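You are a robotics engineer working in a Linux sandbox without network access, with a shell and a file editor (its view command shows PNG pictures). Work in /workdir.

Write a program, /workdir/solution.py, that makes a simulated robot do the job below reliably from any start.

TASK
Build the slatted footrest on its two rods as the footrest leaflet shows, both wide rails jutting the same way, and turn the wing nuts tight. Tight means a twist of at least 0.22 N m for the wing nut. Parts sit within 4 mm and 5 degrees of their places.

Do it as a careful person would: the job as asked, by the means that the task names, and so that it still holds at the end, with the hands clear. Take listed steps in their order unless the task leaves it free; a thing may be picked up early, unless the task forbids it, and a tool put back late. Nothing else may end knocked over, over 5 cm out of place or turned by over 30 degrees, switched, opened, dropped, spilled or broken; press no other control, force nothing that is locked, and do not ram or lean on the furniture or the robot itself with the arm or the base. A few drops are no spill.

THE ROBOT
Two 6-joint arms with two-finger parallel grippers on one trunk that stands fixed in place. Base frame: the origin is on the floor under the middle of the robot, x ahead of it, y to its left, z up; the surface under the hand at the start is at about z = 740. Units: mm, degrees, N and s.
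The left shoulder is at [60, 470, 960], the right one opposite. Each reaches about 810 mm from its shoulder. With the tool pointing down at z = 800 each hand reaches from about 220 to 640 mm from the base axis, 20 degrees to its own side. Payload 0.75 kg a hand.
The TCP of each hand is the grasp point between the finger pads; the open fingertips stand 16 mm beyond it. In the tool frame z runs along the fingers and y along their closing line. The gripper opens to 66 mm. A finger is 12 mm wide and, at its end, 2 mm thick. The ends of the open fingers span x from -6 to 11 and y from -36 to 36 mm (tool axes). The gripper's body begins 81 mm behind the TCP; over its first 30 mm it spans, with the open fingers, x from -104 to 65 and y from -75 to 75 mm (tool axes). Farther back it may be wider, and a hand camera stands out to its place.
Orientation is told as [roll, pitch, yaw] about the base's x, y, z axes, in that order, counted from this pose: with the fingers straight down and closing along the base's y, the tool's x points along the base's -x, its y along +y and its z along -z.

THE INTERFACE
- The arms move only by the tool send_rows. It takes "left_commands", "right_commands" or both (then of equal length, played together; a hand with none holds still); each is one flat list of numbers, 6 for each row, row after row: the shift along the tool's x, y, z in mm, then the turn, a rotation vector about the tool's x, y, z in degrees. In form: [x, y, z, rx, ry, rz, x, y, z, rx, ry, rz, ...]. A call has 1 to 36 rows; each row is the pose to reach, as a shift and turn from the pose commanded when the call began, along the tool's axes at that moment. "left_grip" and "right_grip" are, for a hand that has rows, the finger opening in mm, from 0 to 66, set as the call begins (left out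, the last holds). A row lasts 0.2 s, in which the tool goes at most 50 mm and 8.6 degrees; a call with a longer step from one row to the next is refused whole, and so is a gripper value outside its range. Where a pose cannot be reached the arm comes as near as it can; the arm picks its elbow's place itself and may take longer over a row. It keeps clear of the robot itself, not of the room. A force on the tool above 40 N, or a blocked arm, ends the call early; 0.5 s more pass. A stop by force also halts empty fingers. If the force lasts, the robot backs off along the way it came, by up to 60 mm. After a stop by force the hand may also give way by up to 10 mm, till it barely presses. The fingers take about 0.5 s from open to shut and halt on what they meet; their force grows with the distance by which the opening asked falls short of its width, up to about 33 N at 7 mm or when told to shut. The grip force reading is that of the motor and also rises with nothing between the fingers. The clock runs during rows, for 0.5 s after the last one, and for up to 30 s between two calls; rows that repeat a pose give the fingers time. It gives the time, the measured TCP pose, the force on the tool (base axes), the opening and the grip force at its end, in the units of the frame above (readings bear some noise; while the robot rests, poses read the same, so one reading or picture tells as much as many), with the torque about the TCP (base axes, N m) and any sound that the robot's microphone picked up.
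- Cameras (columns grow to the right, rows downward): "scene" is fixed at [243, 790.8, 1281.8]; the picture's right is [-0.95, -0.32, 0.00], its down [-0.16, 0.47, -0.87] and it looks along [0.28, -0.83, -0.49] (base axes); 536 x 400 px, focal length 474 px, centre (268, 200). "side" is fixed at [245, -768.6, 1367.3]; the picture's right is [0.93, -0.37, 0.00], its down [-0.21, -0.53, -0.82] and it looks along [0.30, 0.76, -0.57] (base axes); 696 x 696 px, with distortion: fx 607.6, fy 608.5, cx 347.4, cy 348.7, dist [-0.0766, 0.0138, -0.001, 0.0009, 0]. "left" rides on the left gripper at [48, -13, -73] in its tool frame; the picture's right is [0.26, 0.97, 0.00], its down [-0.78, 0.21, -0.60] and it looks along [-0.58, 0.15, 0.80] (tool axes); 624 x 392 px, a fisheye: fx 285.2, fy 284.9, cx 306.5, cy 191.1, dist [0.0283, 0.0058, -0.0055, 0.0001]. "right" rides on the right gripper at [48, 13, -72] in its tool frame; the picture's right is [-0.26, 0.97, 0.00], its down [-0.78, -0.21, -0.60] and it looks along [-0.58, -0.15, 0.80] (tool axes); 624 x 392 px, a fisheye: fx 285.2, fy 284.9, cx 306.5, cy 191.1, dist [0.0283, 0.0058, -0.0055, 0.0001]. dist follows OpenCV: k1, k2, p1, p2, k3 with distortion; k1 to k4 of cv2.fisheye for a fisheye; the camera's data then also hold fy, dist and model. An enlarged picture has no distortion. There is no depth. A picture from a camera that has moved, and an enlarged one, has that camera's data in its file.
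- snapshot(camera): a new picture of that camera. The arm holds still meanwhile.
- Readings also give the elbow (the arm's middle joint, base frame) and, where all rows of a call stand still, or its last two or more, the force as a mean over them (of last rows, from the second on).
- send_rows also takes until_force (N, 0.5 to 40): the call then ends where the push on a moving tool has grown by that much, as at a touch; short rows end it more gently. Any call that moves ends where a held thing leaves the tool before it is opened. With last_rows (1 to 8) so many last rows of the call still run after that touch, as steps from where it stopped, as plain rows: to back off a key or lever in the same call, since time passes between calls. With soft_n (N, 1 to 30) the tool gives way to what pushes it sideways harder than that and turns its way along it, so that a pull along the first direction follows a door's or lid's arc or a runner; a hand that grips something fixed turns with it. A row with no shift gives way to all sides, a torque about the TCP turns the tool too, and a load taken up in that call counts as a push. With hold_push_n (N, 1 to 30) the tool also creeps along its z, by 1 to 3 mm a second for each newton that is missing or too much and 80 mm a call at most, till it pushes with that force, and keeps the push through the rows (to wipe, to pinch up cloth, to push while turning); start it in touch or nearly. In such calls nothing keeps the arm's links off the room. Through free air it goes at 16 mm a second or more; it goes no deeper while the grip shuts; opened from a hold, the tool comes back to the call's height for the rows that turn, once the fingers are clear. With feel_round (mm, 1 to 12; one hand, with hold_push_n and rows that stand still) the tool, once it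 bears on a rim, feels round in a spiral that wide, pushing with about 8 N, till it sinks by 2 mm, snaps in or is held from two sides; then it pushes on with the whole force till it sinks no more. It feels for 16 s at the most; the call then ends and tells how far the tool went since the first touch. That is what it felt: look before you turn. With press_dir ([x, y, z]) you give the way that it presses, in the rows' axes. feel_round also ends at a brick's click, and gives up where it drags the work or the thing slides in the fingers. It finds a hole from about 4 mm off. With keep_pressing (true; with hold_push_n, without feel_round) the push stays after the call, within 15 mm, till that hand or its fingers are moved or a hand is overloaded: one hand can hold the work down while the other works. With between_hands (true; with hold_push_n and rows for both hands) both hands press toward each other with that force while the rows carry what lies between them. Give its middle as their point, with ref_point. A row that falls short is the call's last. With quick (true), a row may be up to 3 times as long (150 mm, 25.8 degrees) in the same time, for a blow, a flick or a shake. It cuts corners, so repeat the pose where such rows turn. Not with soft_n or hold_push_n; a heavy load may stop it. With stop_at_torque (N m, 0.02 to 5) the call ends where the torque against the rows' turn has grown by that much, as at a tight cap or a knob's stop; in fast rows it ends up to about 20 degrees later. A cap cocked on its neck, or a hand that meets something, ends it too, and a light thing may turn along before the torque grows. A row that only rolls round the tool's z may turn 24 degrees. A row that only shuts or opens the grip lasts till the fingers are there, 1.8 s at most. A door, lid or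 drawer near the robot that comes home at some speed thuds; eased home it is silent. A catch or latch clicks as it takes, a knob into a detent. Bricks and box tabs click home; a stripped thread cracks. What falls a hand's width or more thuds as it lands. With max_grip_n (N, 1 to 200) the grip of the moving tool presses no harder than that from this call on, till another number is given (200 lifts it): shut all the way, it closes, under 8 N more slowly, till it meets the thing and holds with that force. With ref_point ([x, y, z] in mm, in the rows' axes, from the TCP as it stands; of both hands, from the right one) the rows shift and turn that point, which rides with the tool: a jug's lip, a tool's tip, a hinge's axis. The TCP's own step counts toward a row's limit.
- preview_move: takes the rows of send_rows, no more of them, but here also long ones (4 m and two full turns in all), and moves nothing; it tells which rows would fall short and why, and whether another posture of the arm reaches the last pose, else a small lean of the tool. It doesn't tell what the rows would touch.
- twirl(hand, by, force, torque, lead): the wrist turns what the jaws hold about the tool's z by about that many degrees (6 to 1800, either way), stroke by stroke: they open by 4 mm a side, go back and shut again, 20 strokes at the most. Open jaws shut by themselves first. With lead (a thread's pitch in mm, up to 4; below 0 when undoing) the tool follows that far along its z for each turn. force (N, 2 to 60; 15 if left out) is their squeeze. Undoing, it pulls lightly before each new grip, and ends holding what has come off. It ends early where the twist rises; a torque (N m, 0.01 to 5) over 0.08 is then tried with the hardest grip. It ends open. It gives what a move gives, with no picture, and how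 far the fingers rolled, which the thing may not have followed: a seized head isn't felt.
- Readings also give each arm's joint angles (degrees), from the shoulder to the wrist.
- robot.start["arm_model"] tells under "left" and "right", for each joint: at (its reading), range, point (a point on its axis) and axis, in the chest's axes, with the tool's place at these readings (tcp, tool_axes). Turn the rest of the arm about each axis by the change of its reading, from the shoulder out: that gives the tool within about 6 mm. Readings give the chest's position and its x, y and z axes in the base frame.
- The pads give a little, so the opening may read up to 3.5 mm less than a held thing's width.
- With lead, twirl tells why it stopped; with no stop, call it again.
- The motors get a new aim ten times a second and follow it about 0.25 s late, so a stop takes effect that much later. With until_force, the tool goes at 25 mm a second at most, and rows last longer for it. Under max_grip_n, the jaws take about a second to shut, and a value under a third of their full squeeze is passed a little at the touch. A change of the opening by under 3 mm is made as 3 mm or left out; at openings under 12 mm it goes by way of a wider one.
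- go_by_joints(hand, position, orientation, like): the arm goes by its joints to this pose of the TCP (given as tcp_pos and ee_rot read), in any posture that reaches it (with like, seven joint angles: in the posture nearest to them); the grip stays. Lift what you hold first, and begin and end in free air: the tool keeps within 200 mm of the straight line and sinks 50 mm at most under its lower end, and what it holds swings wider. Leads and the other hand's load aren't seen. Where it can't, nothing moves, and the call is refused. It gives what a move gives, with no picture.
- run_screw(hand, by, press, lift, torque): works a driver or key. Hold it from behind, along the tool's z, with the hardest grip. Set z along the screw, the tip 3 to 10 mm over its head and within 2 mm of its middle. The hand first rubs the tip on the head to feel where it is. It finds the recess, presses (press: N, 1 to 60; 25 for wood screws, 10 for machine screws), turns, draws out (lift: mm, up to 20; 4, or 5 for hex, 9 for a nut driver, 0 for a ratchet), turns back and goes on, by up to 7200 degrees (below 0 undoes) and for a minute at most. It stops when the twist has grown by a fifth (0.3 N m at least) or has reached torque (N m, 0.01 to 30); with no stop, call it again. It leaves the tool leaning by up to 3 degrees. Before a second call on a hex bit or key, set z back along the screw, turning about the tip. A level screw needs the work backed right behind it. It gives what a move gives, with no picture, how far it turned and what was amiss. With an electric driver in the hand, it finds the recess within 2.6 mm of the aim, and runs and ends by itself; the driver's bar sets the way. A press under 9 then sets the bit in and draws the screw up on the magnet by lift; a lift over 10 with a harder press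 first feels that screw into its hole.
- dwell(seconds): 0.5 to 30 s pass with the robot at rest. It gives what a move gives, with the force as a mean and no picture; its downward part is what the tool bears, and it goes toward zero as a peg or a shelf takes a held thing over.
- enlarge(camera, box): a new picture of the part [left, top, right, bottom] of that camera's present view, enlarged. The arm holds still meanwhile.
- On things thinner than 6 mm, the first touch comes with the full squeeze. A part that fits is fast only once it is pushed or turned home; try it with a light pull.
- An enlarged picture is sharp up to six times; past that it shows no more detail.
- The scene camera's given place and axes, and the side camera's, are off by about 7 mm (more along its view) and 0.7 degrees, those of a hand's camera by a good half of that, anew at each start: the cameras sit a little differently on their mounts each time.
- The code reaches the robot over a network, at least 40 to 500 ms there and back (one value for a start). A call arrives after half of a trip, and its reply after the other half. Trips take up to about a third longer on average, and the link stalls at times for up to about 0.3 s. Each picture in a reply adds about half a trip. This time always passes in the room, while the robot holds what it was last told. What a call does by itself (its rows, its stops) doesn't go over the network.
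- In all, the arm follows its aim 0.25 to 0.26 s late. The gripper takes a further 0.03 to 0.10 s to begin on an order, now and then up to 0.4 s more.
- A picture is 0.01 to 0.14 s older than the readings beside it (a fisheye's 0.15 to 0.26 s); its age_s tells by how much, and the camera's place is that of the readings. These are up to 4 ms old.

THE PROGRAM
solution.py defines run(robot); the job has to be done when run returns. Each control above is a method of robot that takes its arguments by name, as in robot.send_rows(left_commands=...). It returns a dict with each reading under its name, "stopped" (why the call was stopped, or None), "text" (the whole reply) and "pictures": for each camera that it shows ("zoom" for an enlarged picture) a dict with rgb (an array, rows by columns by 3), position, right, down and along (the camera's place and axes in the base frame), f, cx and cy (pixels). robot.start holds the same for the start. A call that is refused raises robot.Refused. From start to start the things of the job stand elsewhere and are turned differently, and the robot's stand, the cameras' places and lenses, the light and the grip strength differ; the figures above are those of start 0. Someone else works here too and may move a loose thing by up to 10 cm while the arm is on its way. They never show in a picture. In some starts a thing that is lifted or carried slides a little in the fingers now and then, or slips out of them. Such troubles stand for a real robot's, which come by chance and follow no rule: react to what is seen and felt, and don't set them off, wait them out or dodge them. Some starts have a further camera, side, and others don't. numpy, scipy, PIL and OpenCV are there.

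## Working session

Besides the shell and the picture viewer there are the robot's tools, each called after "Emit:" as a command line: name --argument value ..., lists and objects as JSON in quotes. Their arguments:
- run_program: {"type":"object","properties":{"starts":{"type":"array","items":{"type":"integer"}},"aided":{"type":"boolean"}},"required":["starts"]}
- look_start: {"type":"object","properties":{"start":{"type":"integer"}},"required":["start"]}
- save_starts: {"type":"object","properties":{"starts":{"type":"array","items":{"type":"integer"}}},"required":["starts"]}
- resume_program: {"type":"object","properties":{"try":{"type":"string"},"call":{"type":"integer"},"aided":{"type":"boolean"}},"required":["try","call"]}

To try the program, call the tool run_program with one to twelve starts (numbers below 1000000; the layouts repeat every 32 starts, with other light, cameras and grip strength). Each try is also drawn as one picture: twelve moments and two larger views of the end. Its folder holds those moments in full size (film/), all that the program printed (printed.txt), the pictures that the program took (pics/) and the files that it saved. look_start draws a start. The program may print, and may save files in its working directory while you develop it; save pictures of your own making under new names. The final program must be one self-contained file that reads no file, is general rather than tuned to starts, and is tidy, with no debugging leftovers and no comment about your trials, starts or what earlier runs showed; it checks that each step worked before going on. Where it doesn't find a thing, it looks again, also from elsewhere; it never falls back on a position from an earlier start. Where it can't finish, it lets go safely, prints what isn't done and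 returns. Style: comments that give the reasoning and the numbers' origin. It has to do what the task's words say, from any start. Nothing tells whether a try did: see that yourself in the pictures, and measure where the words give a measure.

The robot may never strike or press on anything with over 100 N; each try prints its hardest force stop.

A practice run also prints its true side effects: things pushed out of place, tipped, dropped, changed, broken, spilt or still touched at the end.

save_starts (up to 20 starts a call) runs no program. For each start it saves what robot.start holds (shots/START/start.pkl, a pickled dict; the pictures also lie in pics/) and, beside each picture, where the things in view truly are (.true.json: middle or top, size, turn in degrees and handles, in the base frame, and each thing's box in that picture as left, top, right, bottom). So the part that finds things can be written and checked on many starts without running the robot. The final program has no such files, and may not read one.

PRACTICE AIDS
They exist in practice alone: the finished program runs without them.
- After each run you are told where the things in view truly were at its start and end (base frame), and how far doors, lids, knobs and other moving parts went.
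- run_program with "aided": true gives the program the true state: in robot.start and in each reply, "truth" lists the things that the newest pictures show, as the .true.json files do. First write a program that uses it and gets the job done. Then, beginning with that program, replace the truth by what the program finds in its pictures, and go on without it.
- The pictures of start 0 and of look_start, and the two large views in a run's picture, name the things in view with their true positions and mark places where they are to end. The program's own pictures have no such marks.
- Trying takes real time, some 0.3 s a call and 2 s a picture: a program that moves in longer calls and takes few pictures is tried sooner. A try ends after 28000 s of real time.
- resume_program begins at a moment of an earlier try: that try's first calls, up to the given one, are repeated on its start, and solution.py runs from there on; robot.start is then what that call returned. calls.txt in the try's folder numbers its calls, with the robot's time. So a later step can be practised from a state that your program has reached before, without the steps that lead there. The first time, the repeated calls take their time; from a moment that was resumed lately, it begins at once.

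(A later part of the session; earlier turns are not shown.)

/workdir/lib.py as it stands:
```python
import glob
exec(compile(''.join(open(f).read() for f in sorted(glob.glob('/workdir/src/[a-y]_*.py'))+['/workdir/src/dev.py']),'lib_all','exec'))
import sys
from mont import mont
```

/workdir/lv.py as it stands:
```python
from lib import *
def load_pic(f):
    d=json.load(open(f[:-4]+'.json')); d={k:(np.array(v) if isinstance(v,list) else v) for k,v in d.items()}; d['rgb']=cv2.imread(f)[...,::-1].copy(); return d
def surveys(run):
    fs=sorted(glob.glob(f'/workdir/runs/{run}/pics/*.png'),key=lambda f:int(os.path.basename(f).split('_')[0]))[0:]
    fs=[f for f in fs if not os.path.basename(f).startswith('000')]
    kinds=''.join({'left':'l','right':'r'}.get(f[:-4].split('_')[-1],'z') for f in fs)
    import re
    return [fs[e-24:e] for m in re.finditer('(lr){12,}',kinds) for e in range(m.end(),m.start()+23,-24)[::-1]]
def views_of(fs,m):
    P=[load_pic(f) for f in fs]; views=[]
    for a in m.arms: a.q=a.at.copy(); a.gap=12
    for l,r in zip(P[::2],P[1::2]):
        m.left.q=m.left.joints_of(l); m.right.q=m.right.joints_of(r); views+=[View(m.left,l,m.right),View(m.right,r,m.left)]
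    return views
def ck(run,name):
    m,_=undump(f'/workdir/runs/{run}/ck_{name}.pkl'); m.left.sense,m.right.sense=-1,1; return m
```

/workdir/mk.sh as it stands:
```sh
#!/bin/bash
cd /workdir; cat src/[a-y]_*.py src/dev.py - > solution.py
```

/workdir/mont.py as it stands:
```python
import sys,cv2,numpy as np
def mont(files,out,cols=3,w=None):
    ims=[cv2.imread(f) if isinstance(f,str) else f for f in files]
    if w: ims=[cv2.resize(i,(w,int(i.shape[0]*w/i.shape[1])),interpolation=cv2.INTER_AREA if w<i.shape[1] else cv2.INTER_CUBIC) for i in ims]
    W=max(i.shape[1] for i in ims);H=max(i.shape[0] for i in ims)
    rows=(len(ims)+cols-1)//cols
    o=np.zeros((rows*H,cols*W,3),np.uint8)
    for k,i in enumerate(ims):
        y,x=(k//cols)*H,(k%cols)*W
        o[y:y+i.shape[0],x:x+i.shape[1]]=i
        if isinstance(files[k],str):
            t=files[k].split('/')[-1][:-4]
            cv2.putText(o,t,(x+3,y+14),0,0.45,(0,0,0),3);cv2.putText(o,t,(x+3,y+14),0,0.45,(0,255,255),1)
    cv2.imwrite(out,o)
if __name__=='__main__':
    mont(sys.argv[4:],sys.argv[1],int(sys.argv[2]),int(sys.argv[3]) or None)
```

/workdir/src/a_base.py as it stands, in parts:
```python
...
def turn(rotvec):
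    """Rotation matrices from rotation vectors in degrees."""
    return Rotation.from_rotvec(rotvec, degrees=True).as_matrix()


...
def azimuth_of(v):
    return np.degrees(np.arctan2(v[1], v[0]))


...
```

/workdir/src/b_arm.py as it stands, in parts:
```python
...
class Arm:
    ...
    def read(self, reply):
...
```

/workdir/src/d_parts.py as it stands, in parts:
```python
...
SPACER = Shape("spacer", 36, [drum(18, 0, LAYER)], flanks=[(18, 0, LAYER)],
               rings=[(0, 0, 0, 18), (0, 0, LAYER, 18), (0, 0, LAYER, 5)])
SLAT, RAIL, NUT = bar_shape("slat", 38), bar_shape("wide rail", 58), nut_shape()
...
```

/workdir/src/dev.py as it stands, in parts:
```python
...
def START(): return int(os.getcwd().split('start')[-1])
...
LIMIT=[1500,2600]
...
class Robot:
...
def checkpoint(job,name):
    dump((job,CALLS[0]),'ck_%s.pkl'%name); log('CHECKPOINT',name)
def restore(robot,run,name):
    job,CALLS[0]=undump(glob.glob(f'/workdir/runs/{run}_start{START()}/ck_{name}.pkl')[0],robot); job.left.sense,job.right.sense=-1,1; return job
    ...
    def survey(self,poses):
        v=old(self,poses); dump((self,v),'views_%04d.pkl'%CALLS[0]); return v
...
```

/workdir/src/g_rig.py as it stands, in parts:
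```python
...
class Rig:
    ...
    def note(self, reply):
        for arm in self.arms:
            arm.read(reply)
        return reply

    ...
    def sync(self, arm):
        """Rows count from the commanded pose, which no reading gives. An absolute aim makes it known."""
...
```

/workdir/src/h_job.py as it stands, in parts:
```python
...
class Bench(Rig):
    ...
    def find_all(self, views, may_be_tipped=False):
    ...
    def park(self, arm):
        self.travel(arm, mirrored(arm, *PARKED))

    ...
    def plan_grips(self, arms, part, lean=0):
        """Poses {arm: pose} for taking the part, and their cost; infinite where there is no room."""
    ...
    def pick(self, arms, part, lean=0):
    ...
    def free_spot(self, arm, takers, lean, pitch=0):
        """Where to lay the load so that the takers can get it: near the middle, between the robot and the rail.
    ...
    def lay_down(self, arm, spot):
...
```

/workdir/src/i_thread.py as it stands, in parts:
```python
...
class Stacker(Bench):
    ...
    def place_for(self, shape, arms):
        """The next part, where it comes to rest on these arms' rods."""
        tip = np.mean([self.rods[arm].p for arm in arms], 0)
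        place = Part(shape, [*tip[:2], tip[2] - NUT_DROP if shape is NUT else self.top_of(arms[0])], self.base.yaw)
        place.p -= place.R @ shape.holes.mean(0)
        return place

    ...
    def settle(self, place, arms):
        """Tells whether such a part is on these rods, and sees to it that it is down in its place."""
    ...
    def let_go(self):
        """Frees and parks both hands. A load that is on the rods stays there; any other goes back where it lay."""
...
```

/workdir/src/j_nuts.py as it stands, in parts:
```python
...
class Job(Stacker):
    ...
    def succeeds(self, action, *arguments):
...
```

Emit:
run_program --starts '[4,5,6,12,13]'

```text
start 4: the program ran to its end; ended at 461 s after 296 calls; force stops 0; side effects: none; picture: runs/034_start4/film.png
truly, at the start (base frame, mm): round spacer middle [452.0, 155.0, 750.0], turned 64.0 degrees; round spacer middle [511.0, 322.0, 750.0], turned 55.0 degrees; footrest slat middle [581.0, -177.0, 750.0], turned -178.0 degrees; round spacer middle [537.0, 241.0, 750.0], turned 59.0 degrees; round spacer middle [601.0, 229.0, 750.0], turned 65.0 degrees; footrest slat middle [557.0, -260.0, 750.0], turned 177.0 degrees; round spacer middle [656.0, 167.0, 750.0], turned 101.0 degrees; round spacer middle [636.0, 341.0, 750.0], turned 86.0 degrees; wide beech rail middle [512.0, -361.0, 750.0], turned 178.0 degrees; wing nut middle [461.0, 248.0, 752.0], turned 86.0 degrees; wing nut middle [443.0, 336.0, 752.0], turned 78.0 degrees; rail with two rods middle [557.0, 30.0, 817.0], turned -90.0 degrees; locking peg middle [469.0, 526.0, 760.0], turned 90.0 degrees; peg rest middle [472.0, 550.0, 750.0], turned -90.0 degrees; locking peg middle [469.0, 575.0, 760.0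], turned 90.0 degrees; tote side middle [541.0, 580.0, 788.0], turned -90.0 degrees
truly, at the end (base frame, mm): round spacer middle [452.0, 155.0, 750.0], turned 64.0 degrees; round spacer middle [514.0, 320.0, 750.0], turned 58.0 degrees; footrest slat middle [581.0, -177.0, 750.0], turned -178.0 degrees; round spacer middle [537.0, 241.0, 750.0], turned 59.0 degrees; round spacer middle [601.0, 229.0, 750.0], turned 65.0 degrees; footrest slat middle [557.0, -260.0, 750.0], turned 177.0 degrees; round spacer middle [656.0, 167.0, 750.0], turned 101.0 degrees; round spacer middle [636.0, 341.0, 750.0], turned 86.0 degrees; wide beech rail middle [512.0, -361.0, 750.0], turned 178.0 degrees; wing nut middle [397.0, -34.0, 752.0], turned 170.0 degrees; wing nut middle [443.0, 336.0, 752.0], turned 78.0 degrees; locking peg middle [469.0, 526.0, 760.0], turned 90.0 degrees; peg rest middle [472.0, 550.0, 750.0], turned -90.0 degrees; locking peg middle [469.0, 575.0, 760.0], turned 90.0 degrees; tote side middle [541.0, 580.0, 788.0], turned -90.0 degrees; tote side middle [593.0, 580.0, 788.0], turned -90.0 degrees
wing nut 1 11 []
spacer 1 11 []

start 5: the program ran to its end; ended at 407 s after 296 calls; force stops 0; side effects: none; picture: runs/034_start5/film.png
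truly, at the start (base frame, mm): round spacer middle [512.0, 245.0, 750.0], turned 94.0 degrees; round spacer middle [476.0, 300.0, 750.0], turned 94.0 degrees; footrest slat middle [566.0, -186.0, 750.0], turned 175.0 degrees; round spacer middle [705.0, 169.0, 750.0], turned 107.0 degrees; round spacer middle [522.0, 353.0, 750.0], turned 90.0 degrees; footrest slat middle [633.0, -276.0, 750.0], turned -176.0 degrees; round spacer middle [609.0, 310.0, 750.0], turned 58.0 degrees; round spacer middle [751.0, 322.0, 750.0], turned 105.0 degrees; wide beech rail middle [571.0, -364.0, 750.0], turned -179.0 degrees; wing nut middle [467.0, 153.0, 752.0], turned 91.0 degrees; wing nut middle [449.0, 216.0, 752.0], turned 75.0 degrees; rail with two rods middle [557.0, 30.0, 817.0], turned -90.0 degrees
truly, at the end (base frame, mm): round spacer middle [512.0, 245.0, 750.0], turned 94.0 degrees; round spacer middle [476.0, 300.0, 750.0], turned 94.0 degrees; footrest slat middle [566.0, -186.0, 750.0], turned 175.0 degrees; round spacer middle [705.0, 169.0, 750.0], turned 107.0 degrees; round spacer middle [522.0, 353.0, 750.0], turned 90.0 degrees; footrest slat middle [633.0, -276.0, 750.0], turned -176.0 degrees; round spacer middle [609.0, 310.0, 750.0], turned 58.0 degrees; round spacer middle [753.0, 323.0, 750.0], turned 101.0 degrees; wide beech rail middle [571.0, -364.0, 750.0], turned -179.0 degrees; wing nut middle [467.0, 153.0, 752.0], turned 91.0 degrees; wing nut middle [395.0, -5.0, 752.0], turned 177.0 degrees; locking peg middle [469.0, 526.0, 760.0], turned 90.0 degrees; peg rest middle [472.0, 550.0, 750.0], turned -90.0 degrees; locking peg middle [469.0, 574.0, 760.0], turned 90.0 degrees; tote side middle [541.0, 580.0, 788.0], turned -90.0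 degrees; tote side middle [593.0, 580.0, 788.0], turned -90.0 degrees
wing nut 1 11 []
spacer 1 11 []

start 6: the program ran to its end; ended at 598 s after 418 calls; force stops 0; side effects: none; picture: runs/034_start6/film.png
truly, at the start (base frame, mm): round spacer middle [537.0, 238.0, 750.0], turned 81.0 degrees; round spacer middle [509.0, 309.0, 750.0], turned 112.0 degrees; footrest slat middle [537.0, -172.0, 750.0], turned 179.0 degrees; round spacer middle [599.0, 261.0, 750.0], turned 96.0 degrees; round spacer middle [587.0, 317.0, 750.0], turned 84.0 degrees; footrest slat middle [585.0, -266.0, 750.0], turned -178.0 degrees; round spacer middle [663.0, 223.0, 750.0], turned 95.0 degrees; round spacer middle [697.0, 306.0, 750.0], turned 102.0 degrees; wide beech rail middle [593.0, -338.0, 750.0], turned 179.0 degrees; wing nut middle [441.0, 168.0, 752.0], turned 86.0 degrees; wing nut middle [428.0, 266.0, 752.0], turned 136.0 degrees; rail with two rods middle [557.0, 30.0, 817.0], turned -90.0 degrees; locking peg middle [469.0, 526.0, 760.0], turned 90.0 degrees; peg rest middle [472.0, 550.0, 750.0], turned -90.0 degrees; locking peg middle [469.0, 574.0, 760.0], turned 90.0 degrees; tote side middle [541.0, 580.0, 788.0], turned -90.0 degrees
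truly, at the end (base frame, mm): round spacer middle [537.0, 238.0, 750.0], turned 81.0 degrees; round spacer middle [509.0, 309.0, 750.0], turned 112.0 degrees; footrest slat middle [537.0, -172.0, 750.0], turned 179.0 degrees; round spacer middle [599.0, 261.0, 750.0], turned 96.0 degrees; round spacer middle [587.0, 317.0, 750.0], turned 84.0 degrees; footrest slat middle [585.0, -266.0, 750.0], turned -178.0 degrees; round spacer middle [663.0, 223.0, 750.0], turned 95.0 degrees; round spacer middle [701.0, 306.0, 750.0], turned 95.0 degrees; wide beech rail middle [593.0, -338.0, 750.0], turned 179.0 degrees; wing nut middle [441.0, 168.0, 752.0], turned 86.0 degrees; wing nut middle [432.0, 265.0, 752.0], turned 135.0 degrees; locking peg middle [469.0, 526.0, 760.0], turned 90.0 degrees; peg rest middle [472.0, 550.0, 750.0], turned -90.0 degrees; locking peg middle [469.0, 574.0, 760.0], turned 90.0 degrees; tote side middle [541.0, 580.0, 788.0], turned -90.0 degrees; tote side middle [593.0, 580.0, 788.0], turned -90.0 degrees
wing nut 1 11 []
spacer 1 11 []

start 12: the program ran to its end; ended at 609 s after 417 calls; force stops 0; side effects: none; picture: runs/034_start12/film.png
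truly, at the start (base frame, mm): round spacer middle [541.0, 253.0, 750.0], turned 73.0 degrees; round spacer middle [501.0, 342.0, 750.0], turned 81.0 degrees; footrest slat middle [590.0, -192.0, 750.0], turned 180.0 degrees; round spacer middle [631.0, 120.0, 750.0], turned 123.0 degrees; round spacer middle [607.0, 315.0, 750.0], turned 110.0 degrees; footrest slat middle [568.0, -255.0, 750.0], turned -178.0 degrees; round spacer middle [643.0, 234.0, 750.0], turned 110.0 degrees; round spacer middle [729.0, 337.0, 750.0], turned 107.0 degrees; wide beech rail middle [443.0, -331.0, 750.0], turned -178.0 degrees; wing nut middle [460.0, 176.0, 752.0], turned 138.0 degrees; wing nut middle [440.0, 242.0, 752.0], turned 143.0 degrees; locking peg middle [469.0, 574.0, 760.0], turned 90.0 degrees; locking peg middle [469.0, 526.0, 760.0], turned 90.0 degrees; peg rest middle [472.0, 550.0, 750.0], turned -90.0 degrees; tote side middle [541.0, 580.0, 788.0], turned -90.0 degrees; short board stand middle [567.0, 580.0, 758.0], turned 0.0 degrees
truly, at the end (base frame, mm): round spacer middle [541.0, 253.0, 750.0], turned 73.0 degrees; round spacer middle [501.0, 342.0, 750.0], turned 81.0 degrees; footrest slat middle [590.0, -192.0, 750.0], turned 180.0 degrees; round spacer middle [631.0, 120.0, 750.0], turned 123.0 degrees; round spacer middle [607.0, 315.0, 750.0], turned 110.0 degrees; footrest slat middle [568.0, -255.0, 750.0], turned -178.0 degrees; round spacer middle [643.0, 234.0, 750.0], turned 110.0 degrees; round spacer middle [732.0, 338.0, 750.0], turned 94.0 degrees; wide beech rail middle [443.0, -331.0, 750.0], turned -178.0 degrees; wing nut middle [460.0, 176.0, 752.0], turned 138.0 degrees; wing nut middle [443.0, 240.0, 752.0], turned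 142.0 degrees; locking peg middle [469.0, 526.0, 760.0], turned 90.0 degrees; peg rest middle [472.0, 550.0, 750.0], turned -90.0 degrees; locking peg middle [469.0, 574.0, 760.0], turned 90.0 degrees; tote side middle [541.0, 580.0, 788.0], turned -90.0 degrees; tote side middle [593.0, 580.0, 788.0], turned -90.0 degrees
wing nut 1 11 []
spacer 1 11 []

start 13: the program ran to its end; ended at 379 s after 286 calls; force stops 0; side effects: none; picture: runs/034_start13/film.png
truly, at the start (base frame, mm): round spacer middle [507.0, 253.0, 750.0], turned 77.0 degrees; round spacer middle [511.0, 319.0, 750.0], turned 129.0 degrees; footrest slat middle [558.0, -183.0, 750.0], turned 177.0 degrees; round spacer middle [665.0, 179.0, 750.0], turned 88.0 degrees; round spacer middle [611.0, 288.0, 750.0], turned 107.0 degrees; footrest slat middle [562.0, -256.0, 750.0], turned -177.0 degrees; round spacer middle [628.0, 122.0, 750.0], turned 72.0 degrees; round spacer middle [734.0, 325.0, 750.0], turned 117.0 degrees; wide beech rail middle [624.0, -340.0, 750.0], turned -176.0 degrees; wing nut middle [441.0, 144.0, 752.0], turned 101.0 degrees; wing nut middle [342.0, 292.0, 752.0], turned 102.0 degrees; locking peg middle [469.0, 526.0, 760.0], turned 90.0 degrees; rail with two rods middle [557.0, 30.0, 817.0], turned -90.0 degrees; peg rest middle [472.0, 550.0, 750.0], turned -90.0 degrees; locking peg middle [469.0, 575.0, 760.0], turned 90.0 degrees
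truly, at the end (base frame, mm): round spacer middle [507.0, 253.0, 750.0], turned 77.0 degrees; round spacer middle [511.0, 319.0, 750.0], turned 129.0 degrees; footrest slat middle [558.0, -183.0, 750.0], turned 177.0 degrees; round spacer middle [668.0, 179.0, 750.0], turned 85.0 degrees; round spacer middle [611.0, 288.0, 750.0], turned 107.0 degrees; footrest slat middle [562.0, -256.0, 750.0], turned -177.0 degrees; round spacer middle [628.0, 122.0, 750.0], turned 72.0 degrees; round spacer middle [688.0, 381.0, 750.0], turned 122.0 degrees; wide beech rail middle [624.0, -340.0, 750.0], turned -176.0 degrees; wing nut middle [403.0, -6.0, 752.0], turned -179.0 degrees; wing nut middle [342.0, 292.0, 752.0], turned 102.0 degrees; locking peg middle [469.0, 526.0, 760.0], turned 90.0 degrees; peg rest middle [472.0, 550.0, 750.0], turned -90.0 degrees; locking peg middle [469.0, 575.0, 760.0], turned 90.0 degrees; tote side middle [541.0, 580.0, 788.0], turned -90.0 degrees; tote side middle [593.0, 580.0, 788.0], turned -90.0 degrees
wing nut 1 11 []
spacer 1 11 []
```

```bash
cd /workdir; for s in 4 5 6 12 13; do echo == $s; grep -E "Trouble|CHECK" runs/034_start$s/log.txt | cut -c1-150; done; grep -E "Trouble|found|CHECK" runs/031_start2/log.txt | cut -c1-200 | tail -20; grep -E "Trouble|CHECK|mounted" runs/031_start7/log.txt | cut -c1-200 | head -20
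```

```text
== 4
66 117s CHECKPOINT droppedw
124 207s Trouble no free way for the left arm
190 318s Trouble no free way for the left arm
== 5
66 106s CHECKPOINT droppedw
124 185s Trouble no free way for the left arm
190 283s Trouble no free way for the left arm
== 6
63 98s Trouble no free way for the left arm
131 198s Trouble no free way for the left arm
246 366s Trouble no free way for the left arm
312 467s Trouble no free way for the left arm
== 12
62 102s Trouble no free way for the left arm
130 203s Trouble no free way for the left arm
245 374s Trouble no free way for the left arm
311 475s Trouble no free way for the left arm
== 13
66 104s CHECKPOINT droppedw
118 174s Trouble the spacer is not where it was seen
180 260s Trouble no free way for the left arm
168 336s CHECKPOINT s4
206 422s CHECKPOINT s5
258 527s CHECKPOINT s6
293 594s CHECKPOINT s7
331 674s CHECKPOINT s8
378 760s CHECKPOINT s9
394 787s Trouble the left rod is not where it was
438 844s found [(' nut', 467, 173, 123)]
660 1276s Trouble no wing nut shows on the left rod
704 1333s found []
704 1333s Trouble no wing nut was found
748 1395s found [(' nut', 426, -13, 108)]
750 1411s Trouble the wing nut is not where it was seen
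794 1470s found []
794 1470s Trouble no wing nut was found
838 1533s found []
838 1533s Trouble no wing nut was found
882 1596s found []
882 1596s Trouble no wing nut was found
886 1613s CHECKPOINT s10
39 49s CHECKPOINT s0
61 122s mounted 0.91 [-0.33 -0.26 -0.49]
62 126s CHECKPOINT s1
99 211s mounted 0.90 [ 0.84  1.57 -0.35]
100 216s CHECKPOINT s2
109 234s Trouble a move was stopped in row 4 (right hand): the held thing left the tool; the commanded pose is now the measured one
115 246s mounted 0.42 [ 0.66  3.33 -0.68]
196 386s mounted 0.34 [1.76 3.58 0.67]
196 386s Trouble the slat is not down in its place
202 400s mounted 0.40 [-0.03  3.69 -1.02]
283 540s mounted 0.60 [ 0.31  0.24 -0.25]
285 544s mounted 0.47 [1.58 1.6  0.66]
285 544s Trouble the slat is not down in its place
291 557s mounted 0.58 [-0.15 -0.8  -0.61]
330 607s Trouble no slat was found
336 629s mounted 0.58 [-0.52 -0.56 -0.23]
375 680s Trouble no slat was found
381 700s mounted 0.60 [-0.29 -0.61 -0.63]
383 704s mounted 0.45 [ 0.92  1.02 -0.01]
422 757s Trouble no slat was found
```

```bash
cd /workdir; cat > /tmp/tip.py <<'E'
def drop(job):
        offers=[(job.plan_grips([arm],p,42)[1],p,arm) for p in job.loose if p.shape is SPACER for arm in job.arms]
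        _,part,arm=min(offers,key=lambda o:o[0])
        job.pick([arm],part,42)
        load=job.loads[arm]; f=load.R[2]
        load.R=load.R@turn([0,0,azimuth_of(f)]); f=load.R[2]
        lean=np.degrees(np.arctan2(f[0],-f[2]))
        load.shape=copy.copy(SPACER); load.shape.__class__=Tipped; load.shape.kind=SPACER
        spot=job.free_spot(arm,[],0,lean+np.copysign(35,lean)); load.shape=SPACER; spot.shape=SPACER
        job.lay_down(arm,spot)
        job.park(arm); checkpoint(job,'droppeds')
def run(robot):
    global print
    say=print; print=lambda *a,**k: None if not k else say(*a,**k)
    LIMIT[:]=[600,1100]
    if START()==12: job=restore(Robot(robot),'033','droppedw'); job.moving=True
    else:
        job=Job(Robot(robot)); job.sync(job.left); job.succeeds(job.park,job.left); job.succeeds(job.get_bearings,0)
    try:
      for shape in (NUT,SPACER):
        if shape is SPACER and not job.succeeds(drop,job): job.succeeds(job.let_go); break
        for attempt in range(1,4):
            job.succeeds(job.find_all,job.survey(attempt),True)
            tipped=[p for p in job.loose if isinstance(p.shape,Tipped)]
            say(shape.name,attempt,len(job.loose),[(p.shape.name,p.p.round(),round(p.yaw)) for p in tipped])
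            if not tipped: break
            checkpoint(job,'tipped%s%d'%(shape.name[0],attempt))
            if not job.succeeds(job.stand_up,tipped[0]): say('failed'); job.succeeds(job.let_go)
    except Enough: say('dev limit')
E
./mk.sh < /tmp/tip.py; sed -n 66,70p runs/033_start12/calls.txt
cat > /tmp/a7.py <<'E'
import sys; sys.path.insert(0,'/workdir')
from lv import *
m=ck('033_start12','droppedw'); views=views_of(surveys('033_start12')[1],m)
m.find_all(views,True); print([(p.shape.name,p.p.round(),round(p.yaw)) for p in m.loose])
t=[p for p in m.loose if isinstance(p.shape,Tipped)][0]
print([(a.side,m.plan_grips([a],t,42)[1]) for a in m.arms])
E
cd /tmp; python3 /tmp/a7.py
```

```text
66 108.8 s send_rows
67 110.7 s send_rows
68 115.1 s send_rows
69 116.8 s send_rows
70 118.0 s dwell
[('spacer', array([603., 326., 740.]), 0), ('spacer', array([642., 245., 740.]), 0), ('spacer', array([632., 131., 740.]), 0), ('spacer', array([498., 351., 740.]), 0), ('spacer', array([539., 263., 740.]), 0), ('spacer', array([725., 350., 740.]), 0), ('slat', array([ 595., -183.,  740.]), 1), ('slat', array([ 575., -247.,  740.]), 3), ('wide rail', array([ 452., -325.,  739.]), 4), ('wing nut', array([439., 250., 740.]), 145), ('tipped wing nut', array([383., -24., 740.]), 59)]
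[('left', 96.0), ('right', np.float64(26.7801772003345))]
```

Emit:
resume_program --try "033_start12" --call 68

```text
start 12: the program ran to its end; ended at 495 s after 263 calls; force stops 0; side effects: none; picture: runs/035_start12/film.png
truly, at the start (base frame, mm): round spacer middle [541.0, 253.0, 750.0], turned 73.0 degrees; round spacer middle [501.0, 342.0, 750.0], turned 81.0 degrees; footrest slat middle [590.0, -192.0, 750.0], turned 180.0 degrees; round spacer middle [631.0, 120.0, 750.0], turned 123.0 degrees; round spacer middle [607.0, 315.0, 750.0], turned 110.0 degrees; footrest slat middle [568.0, -255.0, 750.0], turned -178.0 degrees; round spacer middle [643.0, 234.0, 750.0], turned 110.0 degrees; round spacer middle [729.0, 337.0, 750.0], turned 107.0 degrees; wide beech rail middle [443.0, -331.0, 750.0], turned -178.0 degrees; wing nut middle [460.0, 176.0, 752.0], turned 138.0 degrees; wing nut middle [440.0, 242.0, 752.0], turned 143.0 degrees; locking peg middle [469.0, 574.0, 760.0], turned 90.0 degrees; locking peg middle [469.0, 526.0, 760.0], turned 90.0 degrees; peg rest middle [472.0, 550.0, 750.0], turned -90.0 degrees; tote side middle [541.0, 580.0, 788.0], turned -90.0 degrees; short board stand middle [567.0, 580.0, 758.0], turned 0.0 degrees
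truly, at the end (base frame, mm): round spacer middle [541.0, 253.0, 750.0], turned 73.0 degrees; round spacer middle [501.0, 342.0, 750.0], turned 81.0 degrees; footrest slat middle [590.0, -192.0, 750.0], turned 180.0 degrees; round spacer middle [631.0, 120.0, 750.0], turned 123.0 degrees; round spacer middle [607.0, 315.0, 750.0], turned 110.0 degrees; footrest slat middle [568.0, -255.0, 750.0], turned -178.0 degrees; round spacer middle [643.0, 234.0, 750.0], turned 110.0 degrees; round spacer middle [361.0, 4.0, 750.0], turned 140.0 degrees; wide beech rail middle [443.0, -331.0, 750.0], turned -178.0 degrees; wing nut middle [409.0, -33.0, 752.0], turned 59.0 degrees; wing nut middle [440.0, 242.0, 752.0], turned 143.0 degrees; locking peg middle [469.0, 526.0, 760.0], turned 90.0 degrees; peg rest middle [472.0, 550.0, 750.0], turned -90.0 degrees; locking peg middle [469.0, 574.0, 760.0], turned 90.0 degrees; tote side middle [541.0, 580.0, 788.0], turned -90.0 degrees; short board stand middle [567.0, 580.0, 758.0], turned 0.0 degrees
wing nut 1 11 [('tipped wing nut', array([383., -24., 740.]), 59)]
wing nut 2 11 []
spacer 1 11 [('tipped spacer', array([362.,  12., 739.]), 28)]
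spacer 2 11 []
```

```bash
cd /workdir; cut -c1-170 runs/035_start12/log.txt | grep -v found
```

```text
117 166s CHECKPOINT tippedw1
120 188s hover tipped wing nut 0.67 0.67 [-0.32 -0.84  1.56]
122 193s down [([0.91, 1.96, 1.63])]
123 194s loose [(43.7, ([0.22, 2.06, 1.48]))]
124 197s flange [(43.7, ([-1.14,  0.63, -3.17]), ([-4.2, -5.5,  5.3]))]
125 198s shut [(38.9, ([-0.48,  0.26, -3.54]))]
128 201s load tipped wing nut 0.87 [-0.11  1.92 -0.58] [-7.09 -1.63 -4.98] up [-0.03  0.11  0.99] in [2.02 0.99 8.94] 38.90
131 205s load tipped wing nut 0.86 [-0.08  0.07 -0.01] [-0.6  -0.26 -0.66] up [-0.    0.02  1.  ] in [2.01 1.09 8.97] 38.90
132 207s laid [1.05 4.3  3.33] [-0.01 -0.01  1.  ]
137 213s hover tipped wing nut 0.63 0.63 [-0.59 -0.39  1.61]
139 218s down [([0.46, 0.09, 1.9 ])]
140 220s loose [(43.7, ([0.44, 0.19, 2.09]))]
141 222s flange [(43.7, ([ 0.63,  0.07, -2.11]), ([0.5, 0.2, 1.9]))]
142 224s shut [(38.7, ([ 0.79, -0.04, -2.22]))]
145 227s load tipped wing nut 0.85 [-0.14  2.38  0.32] [-6.15 -2.91 -4.19] up [-0.05  0.1   0.99] in [2.42 1.13 9.18] 38.70
148 233s load tipped wing nut 0.86 [ 0.07  0.02 -0.08] [-0.27  0.19  0.19] up [ 0.86 -0.49  0.16] in [2.34 1.17 9.23] 38.70
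149 236s laid [1.03 1.66 0.55] [ 0.86 -0.49  0.16]
204 318s hover spacer 0.91 0.91 [ 0.6   0.45 -0.4 ]
206 323s down [([ 2.87, -1.18, -1.8 ])]
207 325s shut [(32.6, ([ 3.77,  0.41, -2.08]))]
210 328s load spacer 0.95 [-3.18  2.05  1.42] [-0.78  1.71 -0.01] up [0.05 0.02 1.  ] in [5.84 0.83 4.67] 32.60
213 336s load spacer 0.95 [-0.06  0.02 -0.02] [ 0.17 -0.14  0.  ] up [-0.84 -0.47  0.26] in [5.8  0.79 4.67] 32.60
214 338s laid [-3.57 -0.43  0.22] [-0.85 -0.47  0.26]
217 346s CHECKPOINT droppeds
266 397s CHECKPOINT tippeds1
269 418s hover tipped spacer 0.89 0.89 [-0.26  1.88  1.23]
271 424s down [([-2.49,  1.43, -1.68])]
272 425s shut [(32.4, ([-2.3 ,  2.21, -0.95]))]
275 428s load tipped spacer 0.93 [0.85 1.14 1.64] [-0.21  0.22 -0.55] up [0.01 0.   1.  ] in [ 2.39  0.42 15.61] 32.40
278 434s load tipped spacer 0.97 [0.05 0.01 0.02] [ 0.07 -0.16  0.04] up [-0.84 -0.47  0.27] in [ 2.44  0.44 15.63] 32.40
279 437s laid [-2.57 -0.63  0.93] [-0.84 -0.47  0.27]
```

Emit:
resume_program --try "033_start13" --call 70

```text
start 13: the program crashed; ended at 109 s after 0 calls; force stops 0; side effects: none; picture: runs/036_start13/film.png
truly, at the start (base frame, mm): round spacer middle [507.0, 253.0, 750.0], turned 77.0 degrees; round spacer middle [511.0, 319.0, 750.0], turned 129.0 degrees; footrest slat middle [558.0, -183.0, 750.0], turned 177.0 degrees; round spacer middle [665.0, 179.0, 750.0], turned 88.0 degrees; round spacer middle [611.0, 288.0, 750.0], turned 107.0 degrees; footrest slat middle [562.0, -256.0, 750.0], turned -177.0 degrees; round spacer middle [628.0, 122.0, 750.0], turned 72.0 degrees; round spacer middle [734.0, 325.0, 750.0], turned 117.0 degrees; wide beech rail middle [624.0, -340.0, 750.0], turned -176.0 degrees; wing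 nut middle [441.0, 144.0, 752.0], turned 101.0 degrees; wing nut middle [342.0, 292.0, 752.0], turned 102.0 degrees; locking peg middle [469.0, 526.0, 760.0], turned 90.0 degrees; rail with two rods middle [557.0, 30.0, 817.0], turned -90.0 degrees; peg rest middle [472.0, 550.0, 750.0], turned -90.0 degrees; locking peg middle [469.0, 575.0, 760.0], turned 90.0 degrees
truly, at the end (base frame, mm): round spacer middle [507.0, 253.0, 750.0], turned 77.0 degrees; round spacer middle [511.0, 319.0, 750.0], turned 129.0 degrees; footrest slat middle [558.0, -183.0, 750.0], turned 177.0 degrees; round spacer middle [665.0, 179.0, 750.0], turned 88.0 degrees; round spacer middle [611.0, 288.0, 750.0], turned 107.0 degrees; footrest slat middle [562.0, -256.0, 750.0], turned -177.0 degrees; round spacer middle [628.0, 122.0, 750.0], turned 72.0 degrees; round spacer middle [734.0, 325.0, 750.0], turned 117.0 degrees; wide beech rail middle [624.0, -340.0, 750.0], turned -176.0 degrees; wing nut middle [394.0, 71.0, 747.0], turned -177.0 degrees; wing nut middle [342.0, 292.0, 752.0], turned 102.0 degrees; locking peg middle [469.0, 526.0, 760.0], turned 90.0 degrees; peg rest middle [472.0, 550.0, 750.0], turned -90.0 degrees; locking peg middle [469.0, 575.0, 760.0], turned 90.0 degrees; tote side middle [541.0, 580.0, 788.0], turned -90.0 degrees; short board stand middle [567.0, 580.0, 758.0], turned 0.0 degrees
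Traceback (most recent call last):
  File "solution.py", line 1742, in run
    job=Job(Robot(robot)); job.sync(job.left); job.succeeds(job.park,job.left); job.succeeds(job.get_bearings,0)
  File "solution.py", line 1066, in __init__
    super().__init__(robot)
    ~~~~~~~~~~~~~~~~^^^^^^^
  File "solution.py", line 911, in __init__
    self.left, self.right = self.arms = [Arm(robot.start, side) for side in ("left", "right")]
                                         ~~~^^^^^^^^^^^^^^^^^^^
  File "solution.py", line 91, in __init__
    picture = start["pictures"][side]
              ~~~~~~~~~~~~~~~~~^^^^^^
KeyError: 'left'
```

```bash
cd /workdir; python3 - <<'E'
s=open('/tmp/tip.py').read()
s=s.replace("job=Job(Robot(robot)); job.sync","r=Robot(robot); r.start=dict(robot.start); old=pickle.load(open('/workdir/shots/13/start.pkl','rb')); r.start=old; job=Job(r); job.note(robot.start); job.sync(job.right); job.sync")
open('/tmp/tip.py','w').write(s)
E
./mk.sh < /tmp/tip.py; python3 mont.py /tmp/m1.png 4 420 runs/035_start12/L01{20,28,37,45,48}_*.jpg runs/035_start12/L02{69,75,78}_*.jpg
```

```text
(no output)
```

View /tmp/m1.png

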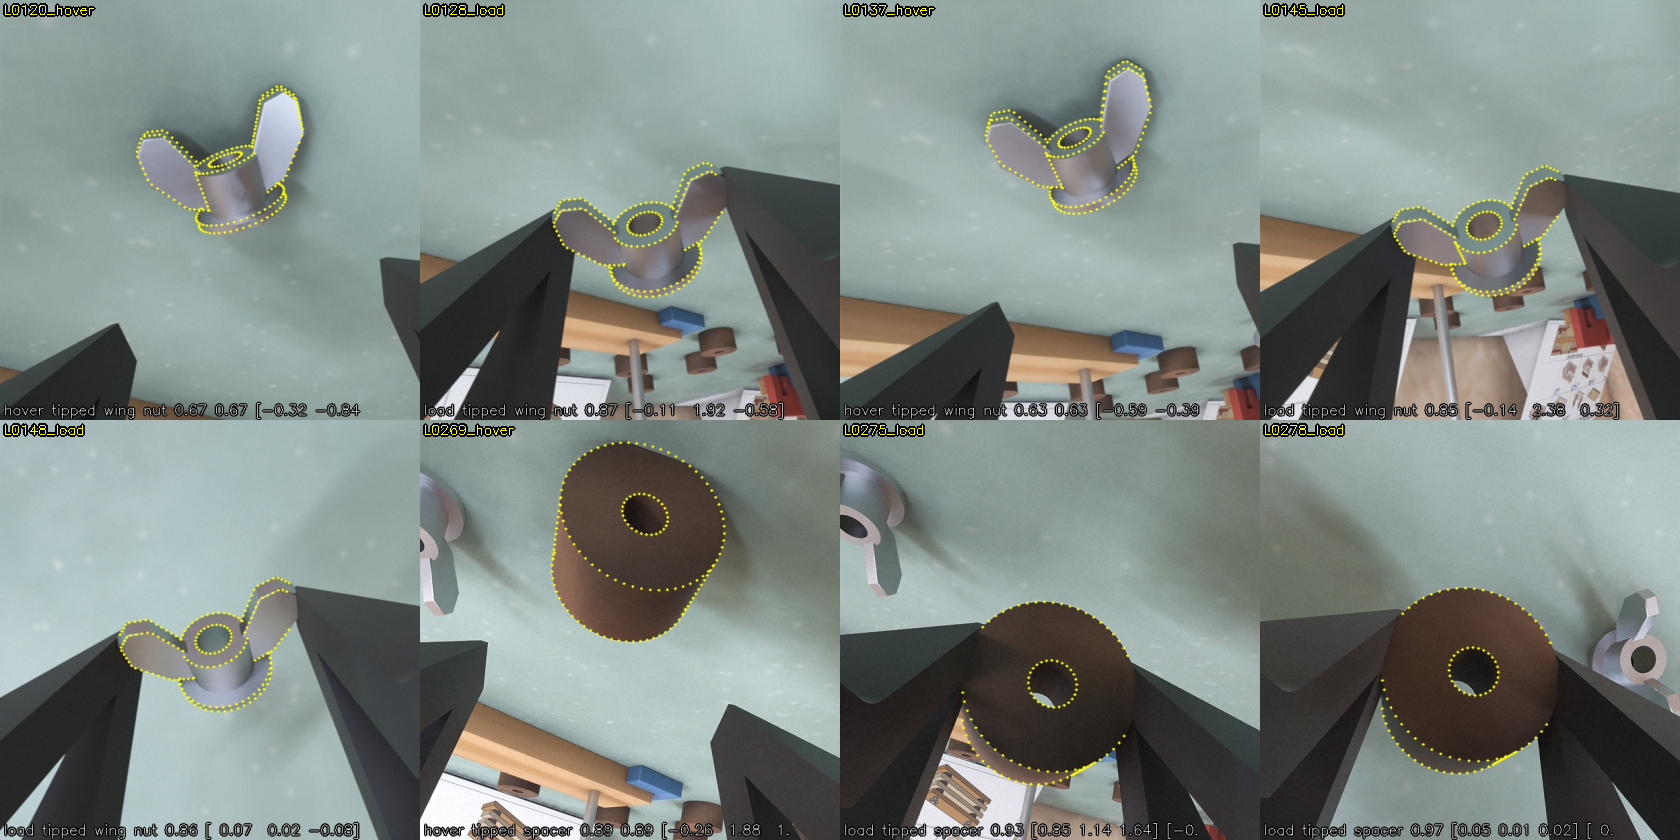

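Emit:
resume_program --try "033_start13" --call 70

```text
start 13: the program ran to its end; ended at 511 s after 300 calls; force stops 0; side effects: none; picture: runs/037_start13/film.png
truly, at the start (base frame, mm): round spacer middle [507.0, 253.0, 750.0], turned 77.0 degrees; round spacer middle [511.0, 319.0, 750.0], turned 129.0 degrees; footrest slat middle [558.0, -183.0, 750.0], turned 177.0 degrees; round spacer middle [665.0, 179.0, 750.0], turned 88.0 degrees; round spacer middle [611.0, 288.0, 750.0], turned 107.0 degrees; footrest slat middle [562.0, -256.0, 750.0], turned -177.0 degrees; round spacer middle [628.0, 122.0, 750.0], turned 72.0 degrees; round spacer middle [734.0, 325.0, 750.0], turned 117.0 degrees; wide beech rail middle [624.0, -340.0, 750.0], turned -176.0 degrees; wing nut middle [441.0, 144.0, 752.0], turned 101.0 degrees; wing nut middle [342.0, 292.0, 752.0], turned 102.0 degrees; locking peg middle [469.0, 526.0, 760.0], turned 90.0 degrees; rail with two rods middle [557.0, 30.0, 817.0], turned -90.0 degrees; peg rest middle [472.0, 550.0, 750.0], turned -90.0 degrees; locking peg middle [469.0, 575.0, 760.0], turned 90.0 degrees
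truly, at the end (base frame, mm): round spacer middle [507.0, 253.0, 750.0], turned 77.0 degrees; round spacer middle [511.0, 319.0, 750.0], turned 129.0 degrees; footrest slat middle [558.0, -183.0, 750.0], turned 177.0 degrees; round spacer middle [665.0, 179.0, 750.0], turned 88.0 degrees; round spacer middle [611.0, 288.0, 750.0], turned 107.0 degrees; footrest slat middle [562.0, -256.0, 750.0], turned -177.0 degrees; round spacer middle [628.0, 122.0, 750.0], turned 72.0 degrees; round spacer middle [422.0, 35.0, 750.0], turned 22.0 degrees; wide beech rail middle [624.0, -340.0, 750.0], turned -176.0 degrees; wing nut middle [387.0, -12.0, 752.0], turned 120.0 degrees; wing nut middle [342.0, 292.0, 752.0], turned 102.0 degrees; locking peg middle [469.0, 526.0, 760.0], turned 90.0 degrees; peg rest middle [472.0, 550.0, 750.0], turned -90.0 degrees; locking peg middle [469.0, 575.0, 760.0], turned 90.0 degrees; tote side middle [541.0, 580.0, 788.0], turned -90.0 degrees; tote side middle [593.0, 580.0, 788.0], turned -90.0 degrees
wing nut 1 11 [('tipped wing nut', array([383.,  77., 740.]), -87)]
wing nut 2 11 []
spacer 1 11 [('tipped spacer', array([411.,  36., 739.]), 59)]
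spacer 2 11 []
```

```bash
cd /workdir; sed -n 192,198p runs/031_start7/calls.txt; awk '$1>=180 && $1<=197' runs/031_start7/log.txt | cut -c1-220; cat > /tmp/hang.py <<'E'
def run(robot):
    LIMIT[:]=[400,900]
    job=restore(Robot(robot),'031','s2'); job.note(robot.start); job.moving=True
    for arm in job.arms: job.sync(arm)
    place=job.place_for(SLAT,job.arms)
    try:
        for k in range(3):
            try:
                print(job.settle(place,job.arms)); break
            except Trouble as t: print(t); job.let_go()
        for arm in job.arms: job.park(arm)
    except Enough: print('dev limit')
E
./mk.sh < /tmp/hang.py
```

```text
192 378.8 s send_rows
193 380.1 s send_rows
194 383.0 s send_rows
195 386.1 s send_rows
196 386.5 s enlarge
197 388.0 s send_rows
198 389.8 s send_rows
180 359s rod 0.81 [ 0.35 -0.16  0.3 ] [1.28 1.59 1.26]
181 359s load slat 0.90 [-0.03 -0.07  0.07] [-0.06 -0.22  0.06] up [-0.  0.  1.]
182 359s rod 0.78 [-1.24 -1.13  0.71] [1.3  1.4  1.33]
184 364s load slat 0.92 [-0.01  0.01 -0.01] [-0.44 -0.11  0.01] up [ 0. -0.  1.]
185 364s rod 0.86 [ 0.2  -0.35  0.  ] [0.22 1.91 3.  ]
186 364s load slat 0.90 [-0.05  0.03 -0.01] [0.1  0.19 0.1 ] up [0.01 0.   1.  ]
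187 364s rod 0.92 [-0.6  0.4  0. ] [0.22 2.09 3.  ]
187 364s tip [551.3  135.7  894.92] [0.15 0.08 0.49] [([-0.19,  0.24,  0.19]), ([-0.04,  0.43,  0.49])]
187 364s tip [548.3  -82.92 895.15] [-0.69 -0.54  0.15] [([ 0.55,  0.59, -0.56]), ([-0.09, -0.94,  0.15])]
188 371s set [0.65 0.37 4.15] [ 0.16 -0.15  4.73]
190 374s load slat 0.90 [0.  0.1 0. ] [-1.13 -0.06  0.06] up [0.01 0.   1.  ]
191 374s load slat 0.91 [ 0.02 -0.02  0.01] [ 0.09 -0.12 -0.03] up [0.02 0.01 1.  ]
191 374s plunged [([-0.53, -0.4 , -8.18]), ([-1.01, -0.51, -7.63])]
192 379s slid -116.36 -114.36 [([   0.32,   -3.78, -110.93]), ([   2.03,    1.3 , -109.12])] [([ 3.4, -2.8,  1. ]), ([-5.1, -3.6,  3.8])]
196 386s mounted 0.34 [1.76 3.58 0.67]
196 386s Trouble the slat is not down in its place
```

Emit:
resume_program --try "031_start7" --call 195

```text
start 7: the program ran to its end; ended at 422 s after 19 calls; force stops 0; side effects: none; picture: runs/038_start7/film.png
truly, at the start (base frame, mm): round spacer middle [651.0, 151.0, 750.0], turned 76.0 degrees; round spacer middle [520.0, 261.0, 750.0], turned 62.0 degrees; footrest slat middle [560.0, -192.0, 750.0], turned 177.0 degrees; round spacer middle [594.0, 235.0, 750.0], turned 73.0 degrees; round spacer middle [516.0, 334.0, 750.0], turned 70.0 degrees; footrest slat middle [570.0, -261.0, 750.0], turned 177.0 degrees; round spacer middle [675.0, 234.0, 750.0], turned 118.0 degrees; round spacer middle [609.0, 352.0, 750.0], turned 71.0 degrees; wide beech rail middle [573.0, -356.0, 750.0], turned 175.0 degrees; wing nut middle [436.0, 206.0, 752.0], turned 80.0 degrees; wing nut middle [425.0, 338.0, 752.0], turned 91.0 degrees; rail with two rods middle [557.0, 30.0, 817.0], turned -90.0 degrees; locking peg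 middle [469.0, 575.0, 760.0], turned 90.0 degrees; locking peg middle [469.0, 526.0, 760.0], turned 90.0 degrees; tote side middle [541.0, 580.0, 788.0], turned -90.0 degrees; peg rest middle [472.0, 550.0, 750.0], turned -90.0 degrees
truly, at the end (base frame, mm): round spacer middle [549.0, -79.0, 770.0], turned 28.0 degrees; round spacer middle [520.0, 261.0, 750.0], turned 62.0 degrees; footrest slat middle [557.0, -183.0, 750.0], turned 173.0 degrees; round spacer middle [549.0, 141.0, 770.0], turned 68.0 degrees; round spacer middle [516.0, 334.0, 750.0], turned 70.0 degrees; footrest slat middle [548.0, 32.0, 790.0], turned -90.0 degrees; round spacer middle [675.0, 234.0, 750.0], turned 118.0 degrees; round spacer middle [609.0, 352.0, 750.0], turned 71.0 degrees; wide beech rail middle [573.0, -356.0, 750.0], turned 175.0 degrees; wing nut middle [436.0, 206.0, 752.0], turned 80.0 degrees; wing nut middle [425.0, 338.0, 752.0], turned 91.0 degrees; locking peg middle [469.0, 526.0, 760.0], turned 90.0 degrees; locking peg middle [469.0, 575.0, 760.0], turned 90.0 degrees; peg rest middle [472.0, 550.0, 750.0], turned -90.0 degrees; tote side middle [541.0, 580.0, 788.0], turned -90.0 degrees; tote side middle [593.0, 580.0, 788.0], turned -90.0 degrees
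True
```

```bash
cd /workdir; cat runs/038_start7/log.txt; python3 mont.py /tmp/m1.png 3 500 runs/038_start7/L0*.jpg
```

```text
105 391s mounted 0.89 [ 2.21 -1.43 24.07]
108 397s mounted 0.91 [1.67 1.4  8.92]
114 410s mounted 0.88 [ 1.29  0.25 -0.63]
117 414s mounted 0.87 [ 1.55  1.99 -0.31]
```

View /tmp/m1.png

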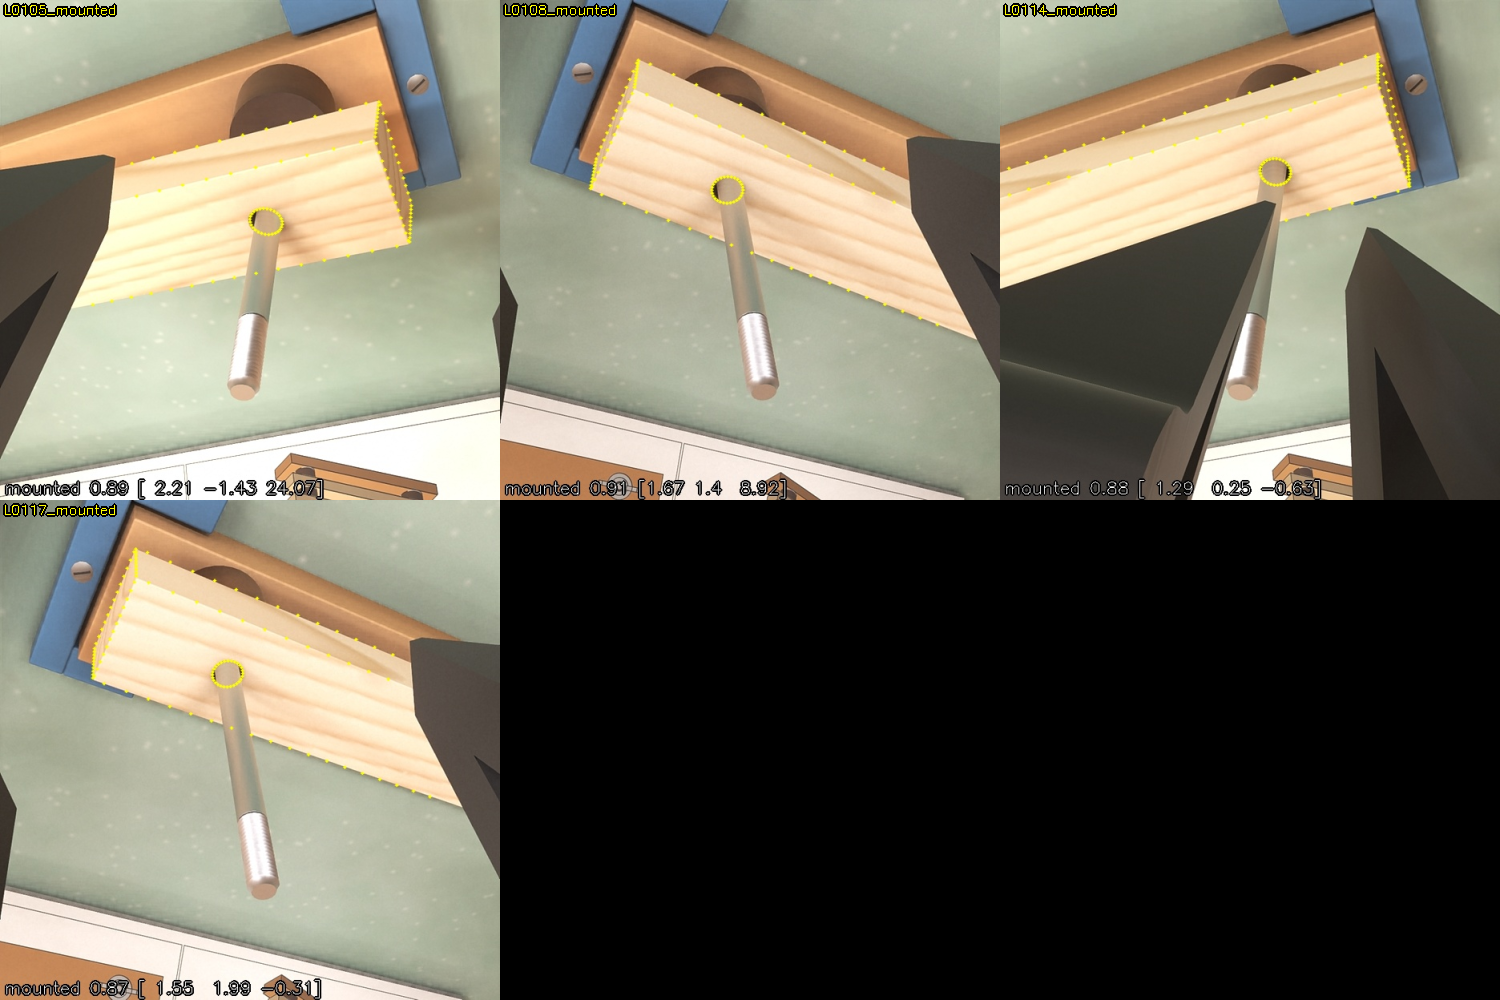

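```bash
cd /workdir; cat > final.py <<'E'
"""Builds the final solution.py: the sources without the log statements."""
import ast,glob,sys
text=''.join(open(f).read() for f in sorted(glob.glob('/workdir/src/[a-z]_*.py')))
drop=set()
for n in ast.walk(ast.parse(text)):
    if isinstance(n,ast.Expr) and isinstance(n.value,ast.Call) and getattr(n.value.func,'id','')=='log':
        drop|=set(range(n.lineno,n.end_lineno+1))
text=''.join(l for i,l in enumerate(text.splitlines(True),1) if i not in drop)
ast.parse(text)
open(sys.argv[1],'w').write(text)
for i,l in enumerate(text.splitlines(),1):
    if len(l)>120: print(i,len(l),l)
E
python3 final.py /tmp/final.py; python3 -m pyflakes /tmp/final.py 2>&1 | head; grep -n "\.force\|arm.force" src/[a-z]_*.py | grep -v "log("
```

```text
643 122         self.light, self.red, self.blue = shades.mean(2), shades[..., 0] - shades[..., 1], shades[..., 2] - shades[..., 0]
687 126     for a, b in itertools.combinations(top.peaks(hole_contrast(top) * (top.mean(top.light, 14, 8) > -0.4), 0.35, 12)[:16], 2):
881 123                 for flip in (0, 180) for slope in range(lean, -31, -12) for swing in (0, 18, -18) for tilt in (0, 16, -16)]
889 133                  grip_pose(part.p + NUT_AHEAD * heading(along + flip + swing), stance(along + flip + swing, slope), NUT_GRIP_HEIGHT))
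1157 121         self.move({arm: [raised(pose, np.clip(PARKED[2] - pose[0][2], 0, 80))] for arm, pose in poses.items()}, speed=80)
1252 122             yaws = [self.base.yaw] if shape is RAIL else [self.base.yaw + flip - 90 * (shape is NUT) for flip in (0, 180)]
1346 124             spreads = [fit.spread[:3, :3] + 0.02 * np.eye(3) + 25 * np.outer(ray, ray) for fit, ray in zip(fits[arm], rays)]
1357 122         """Sets the holes just above the waiting arms' rods. Each try scatters by 0.8 mm; their mean miss is aimed off."""
python3.13: No module named pyflakes
src/b_arm.py:113:        self.force = np.array(reply.get(self.side + "_mean force", reply[self.side + "_wrist_force"]))
```

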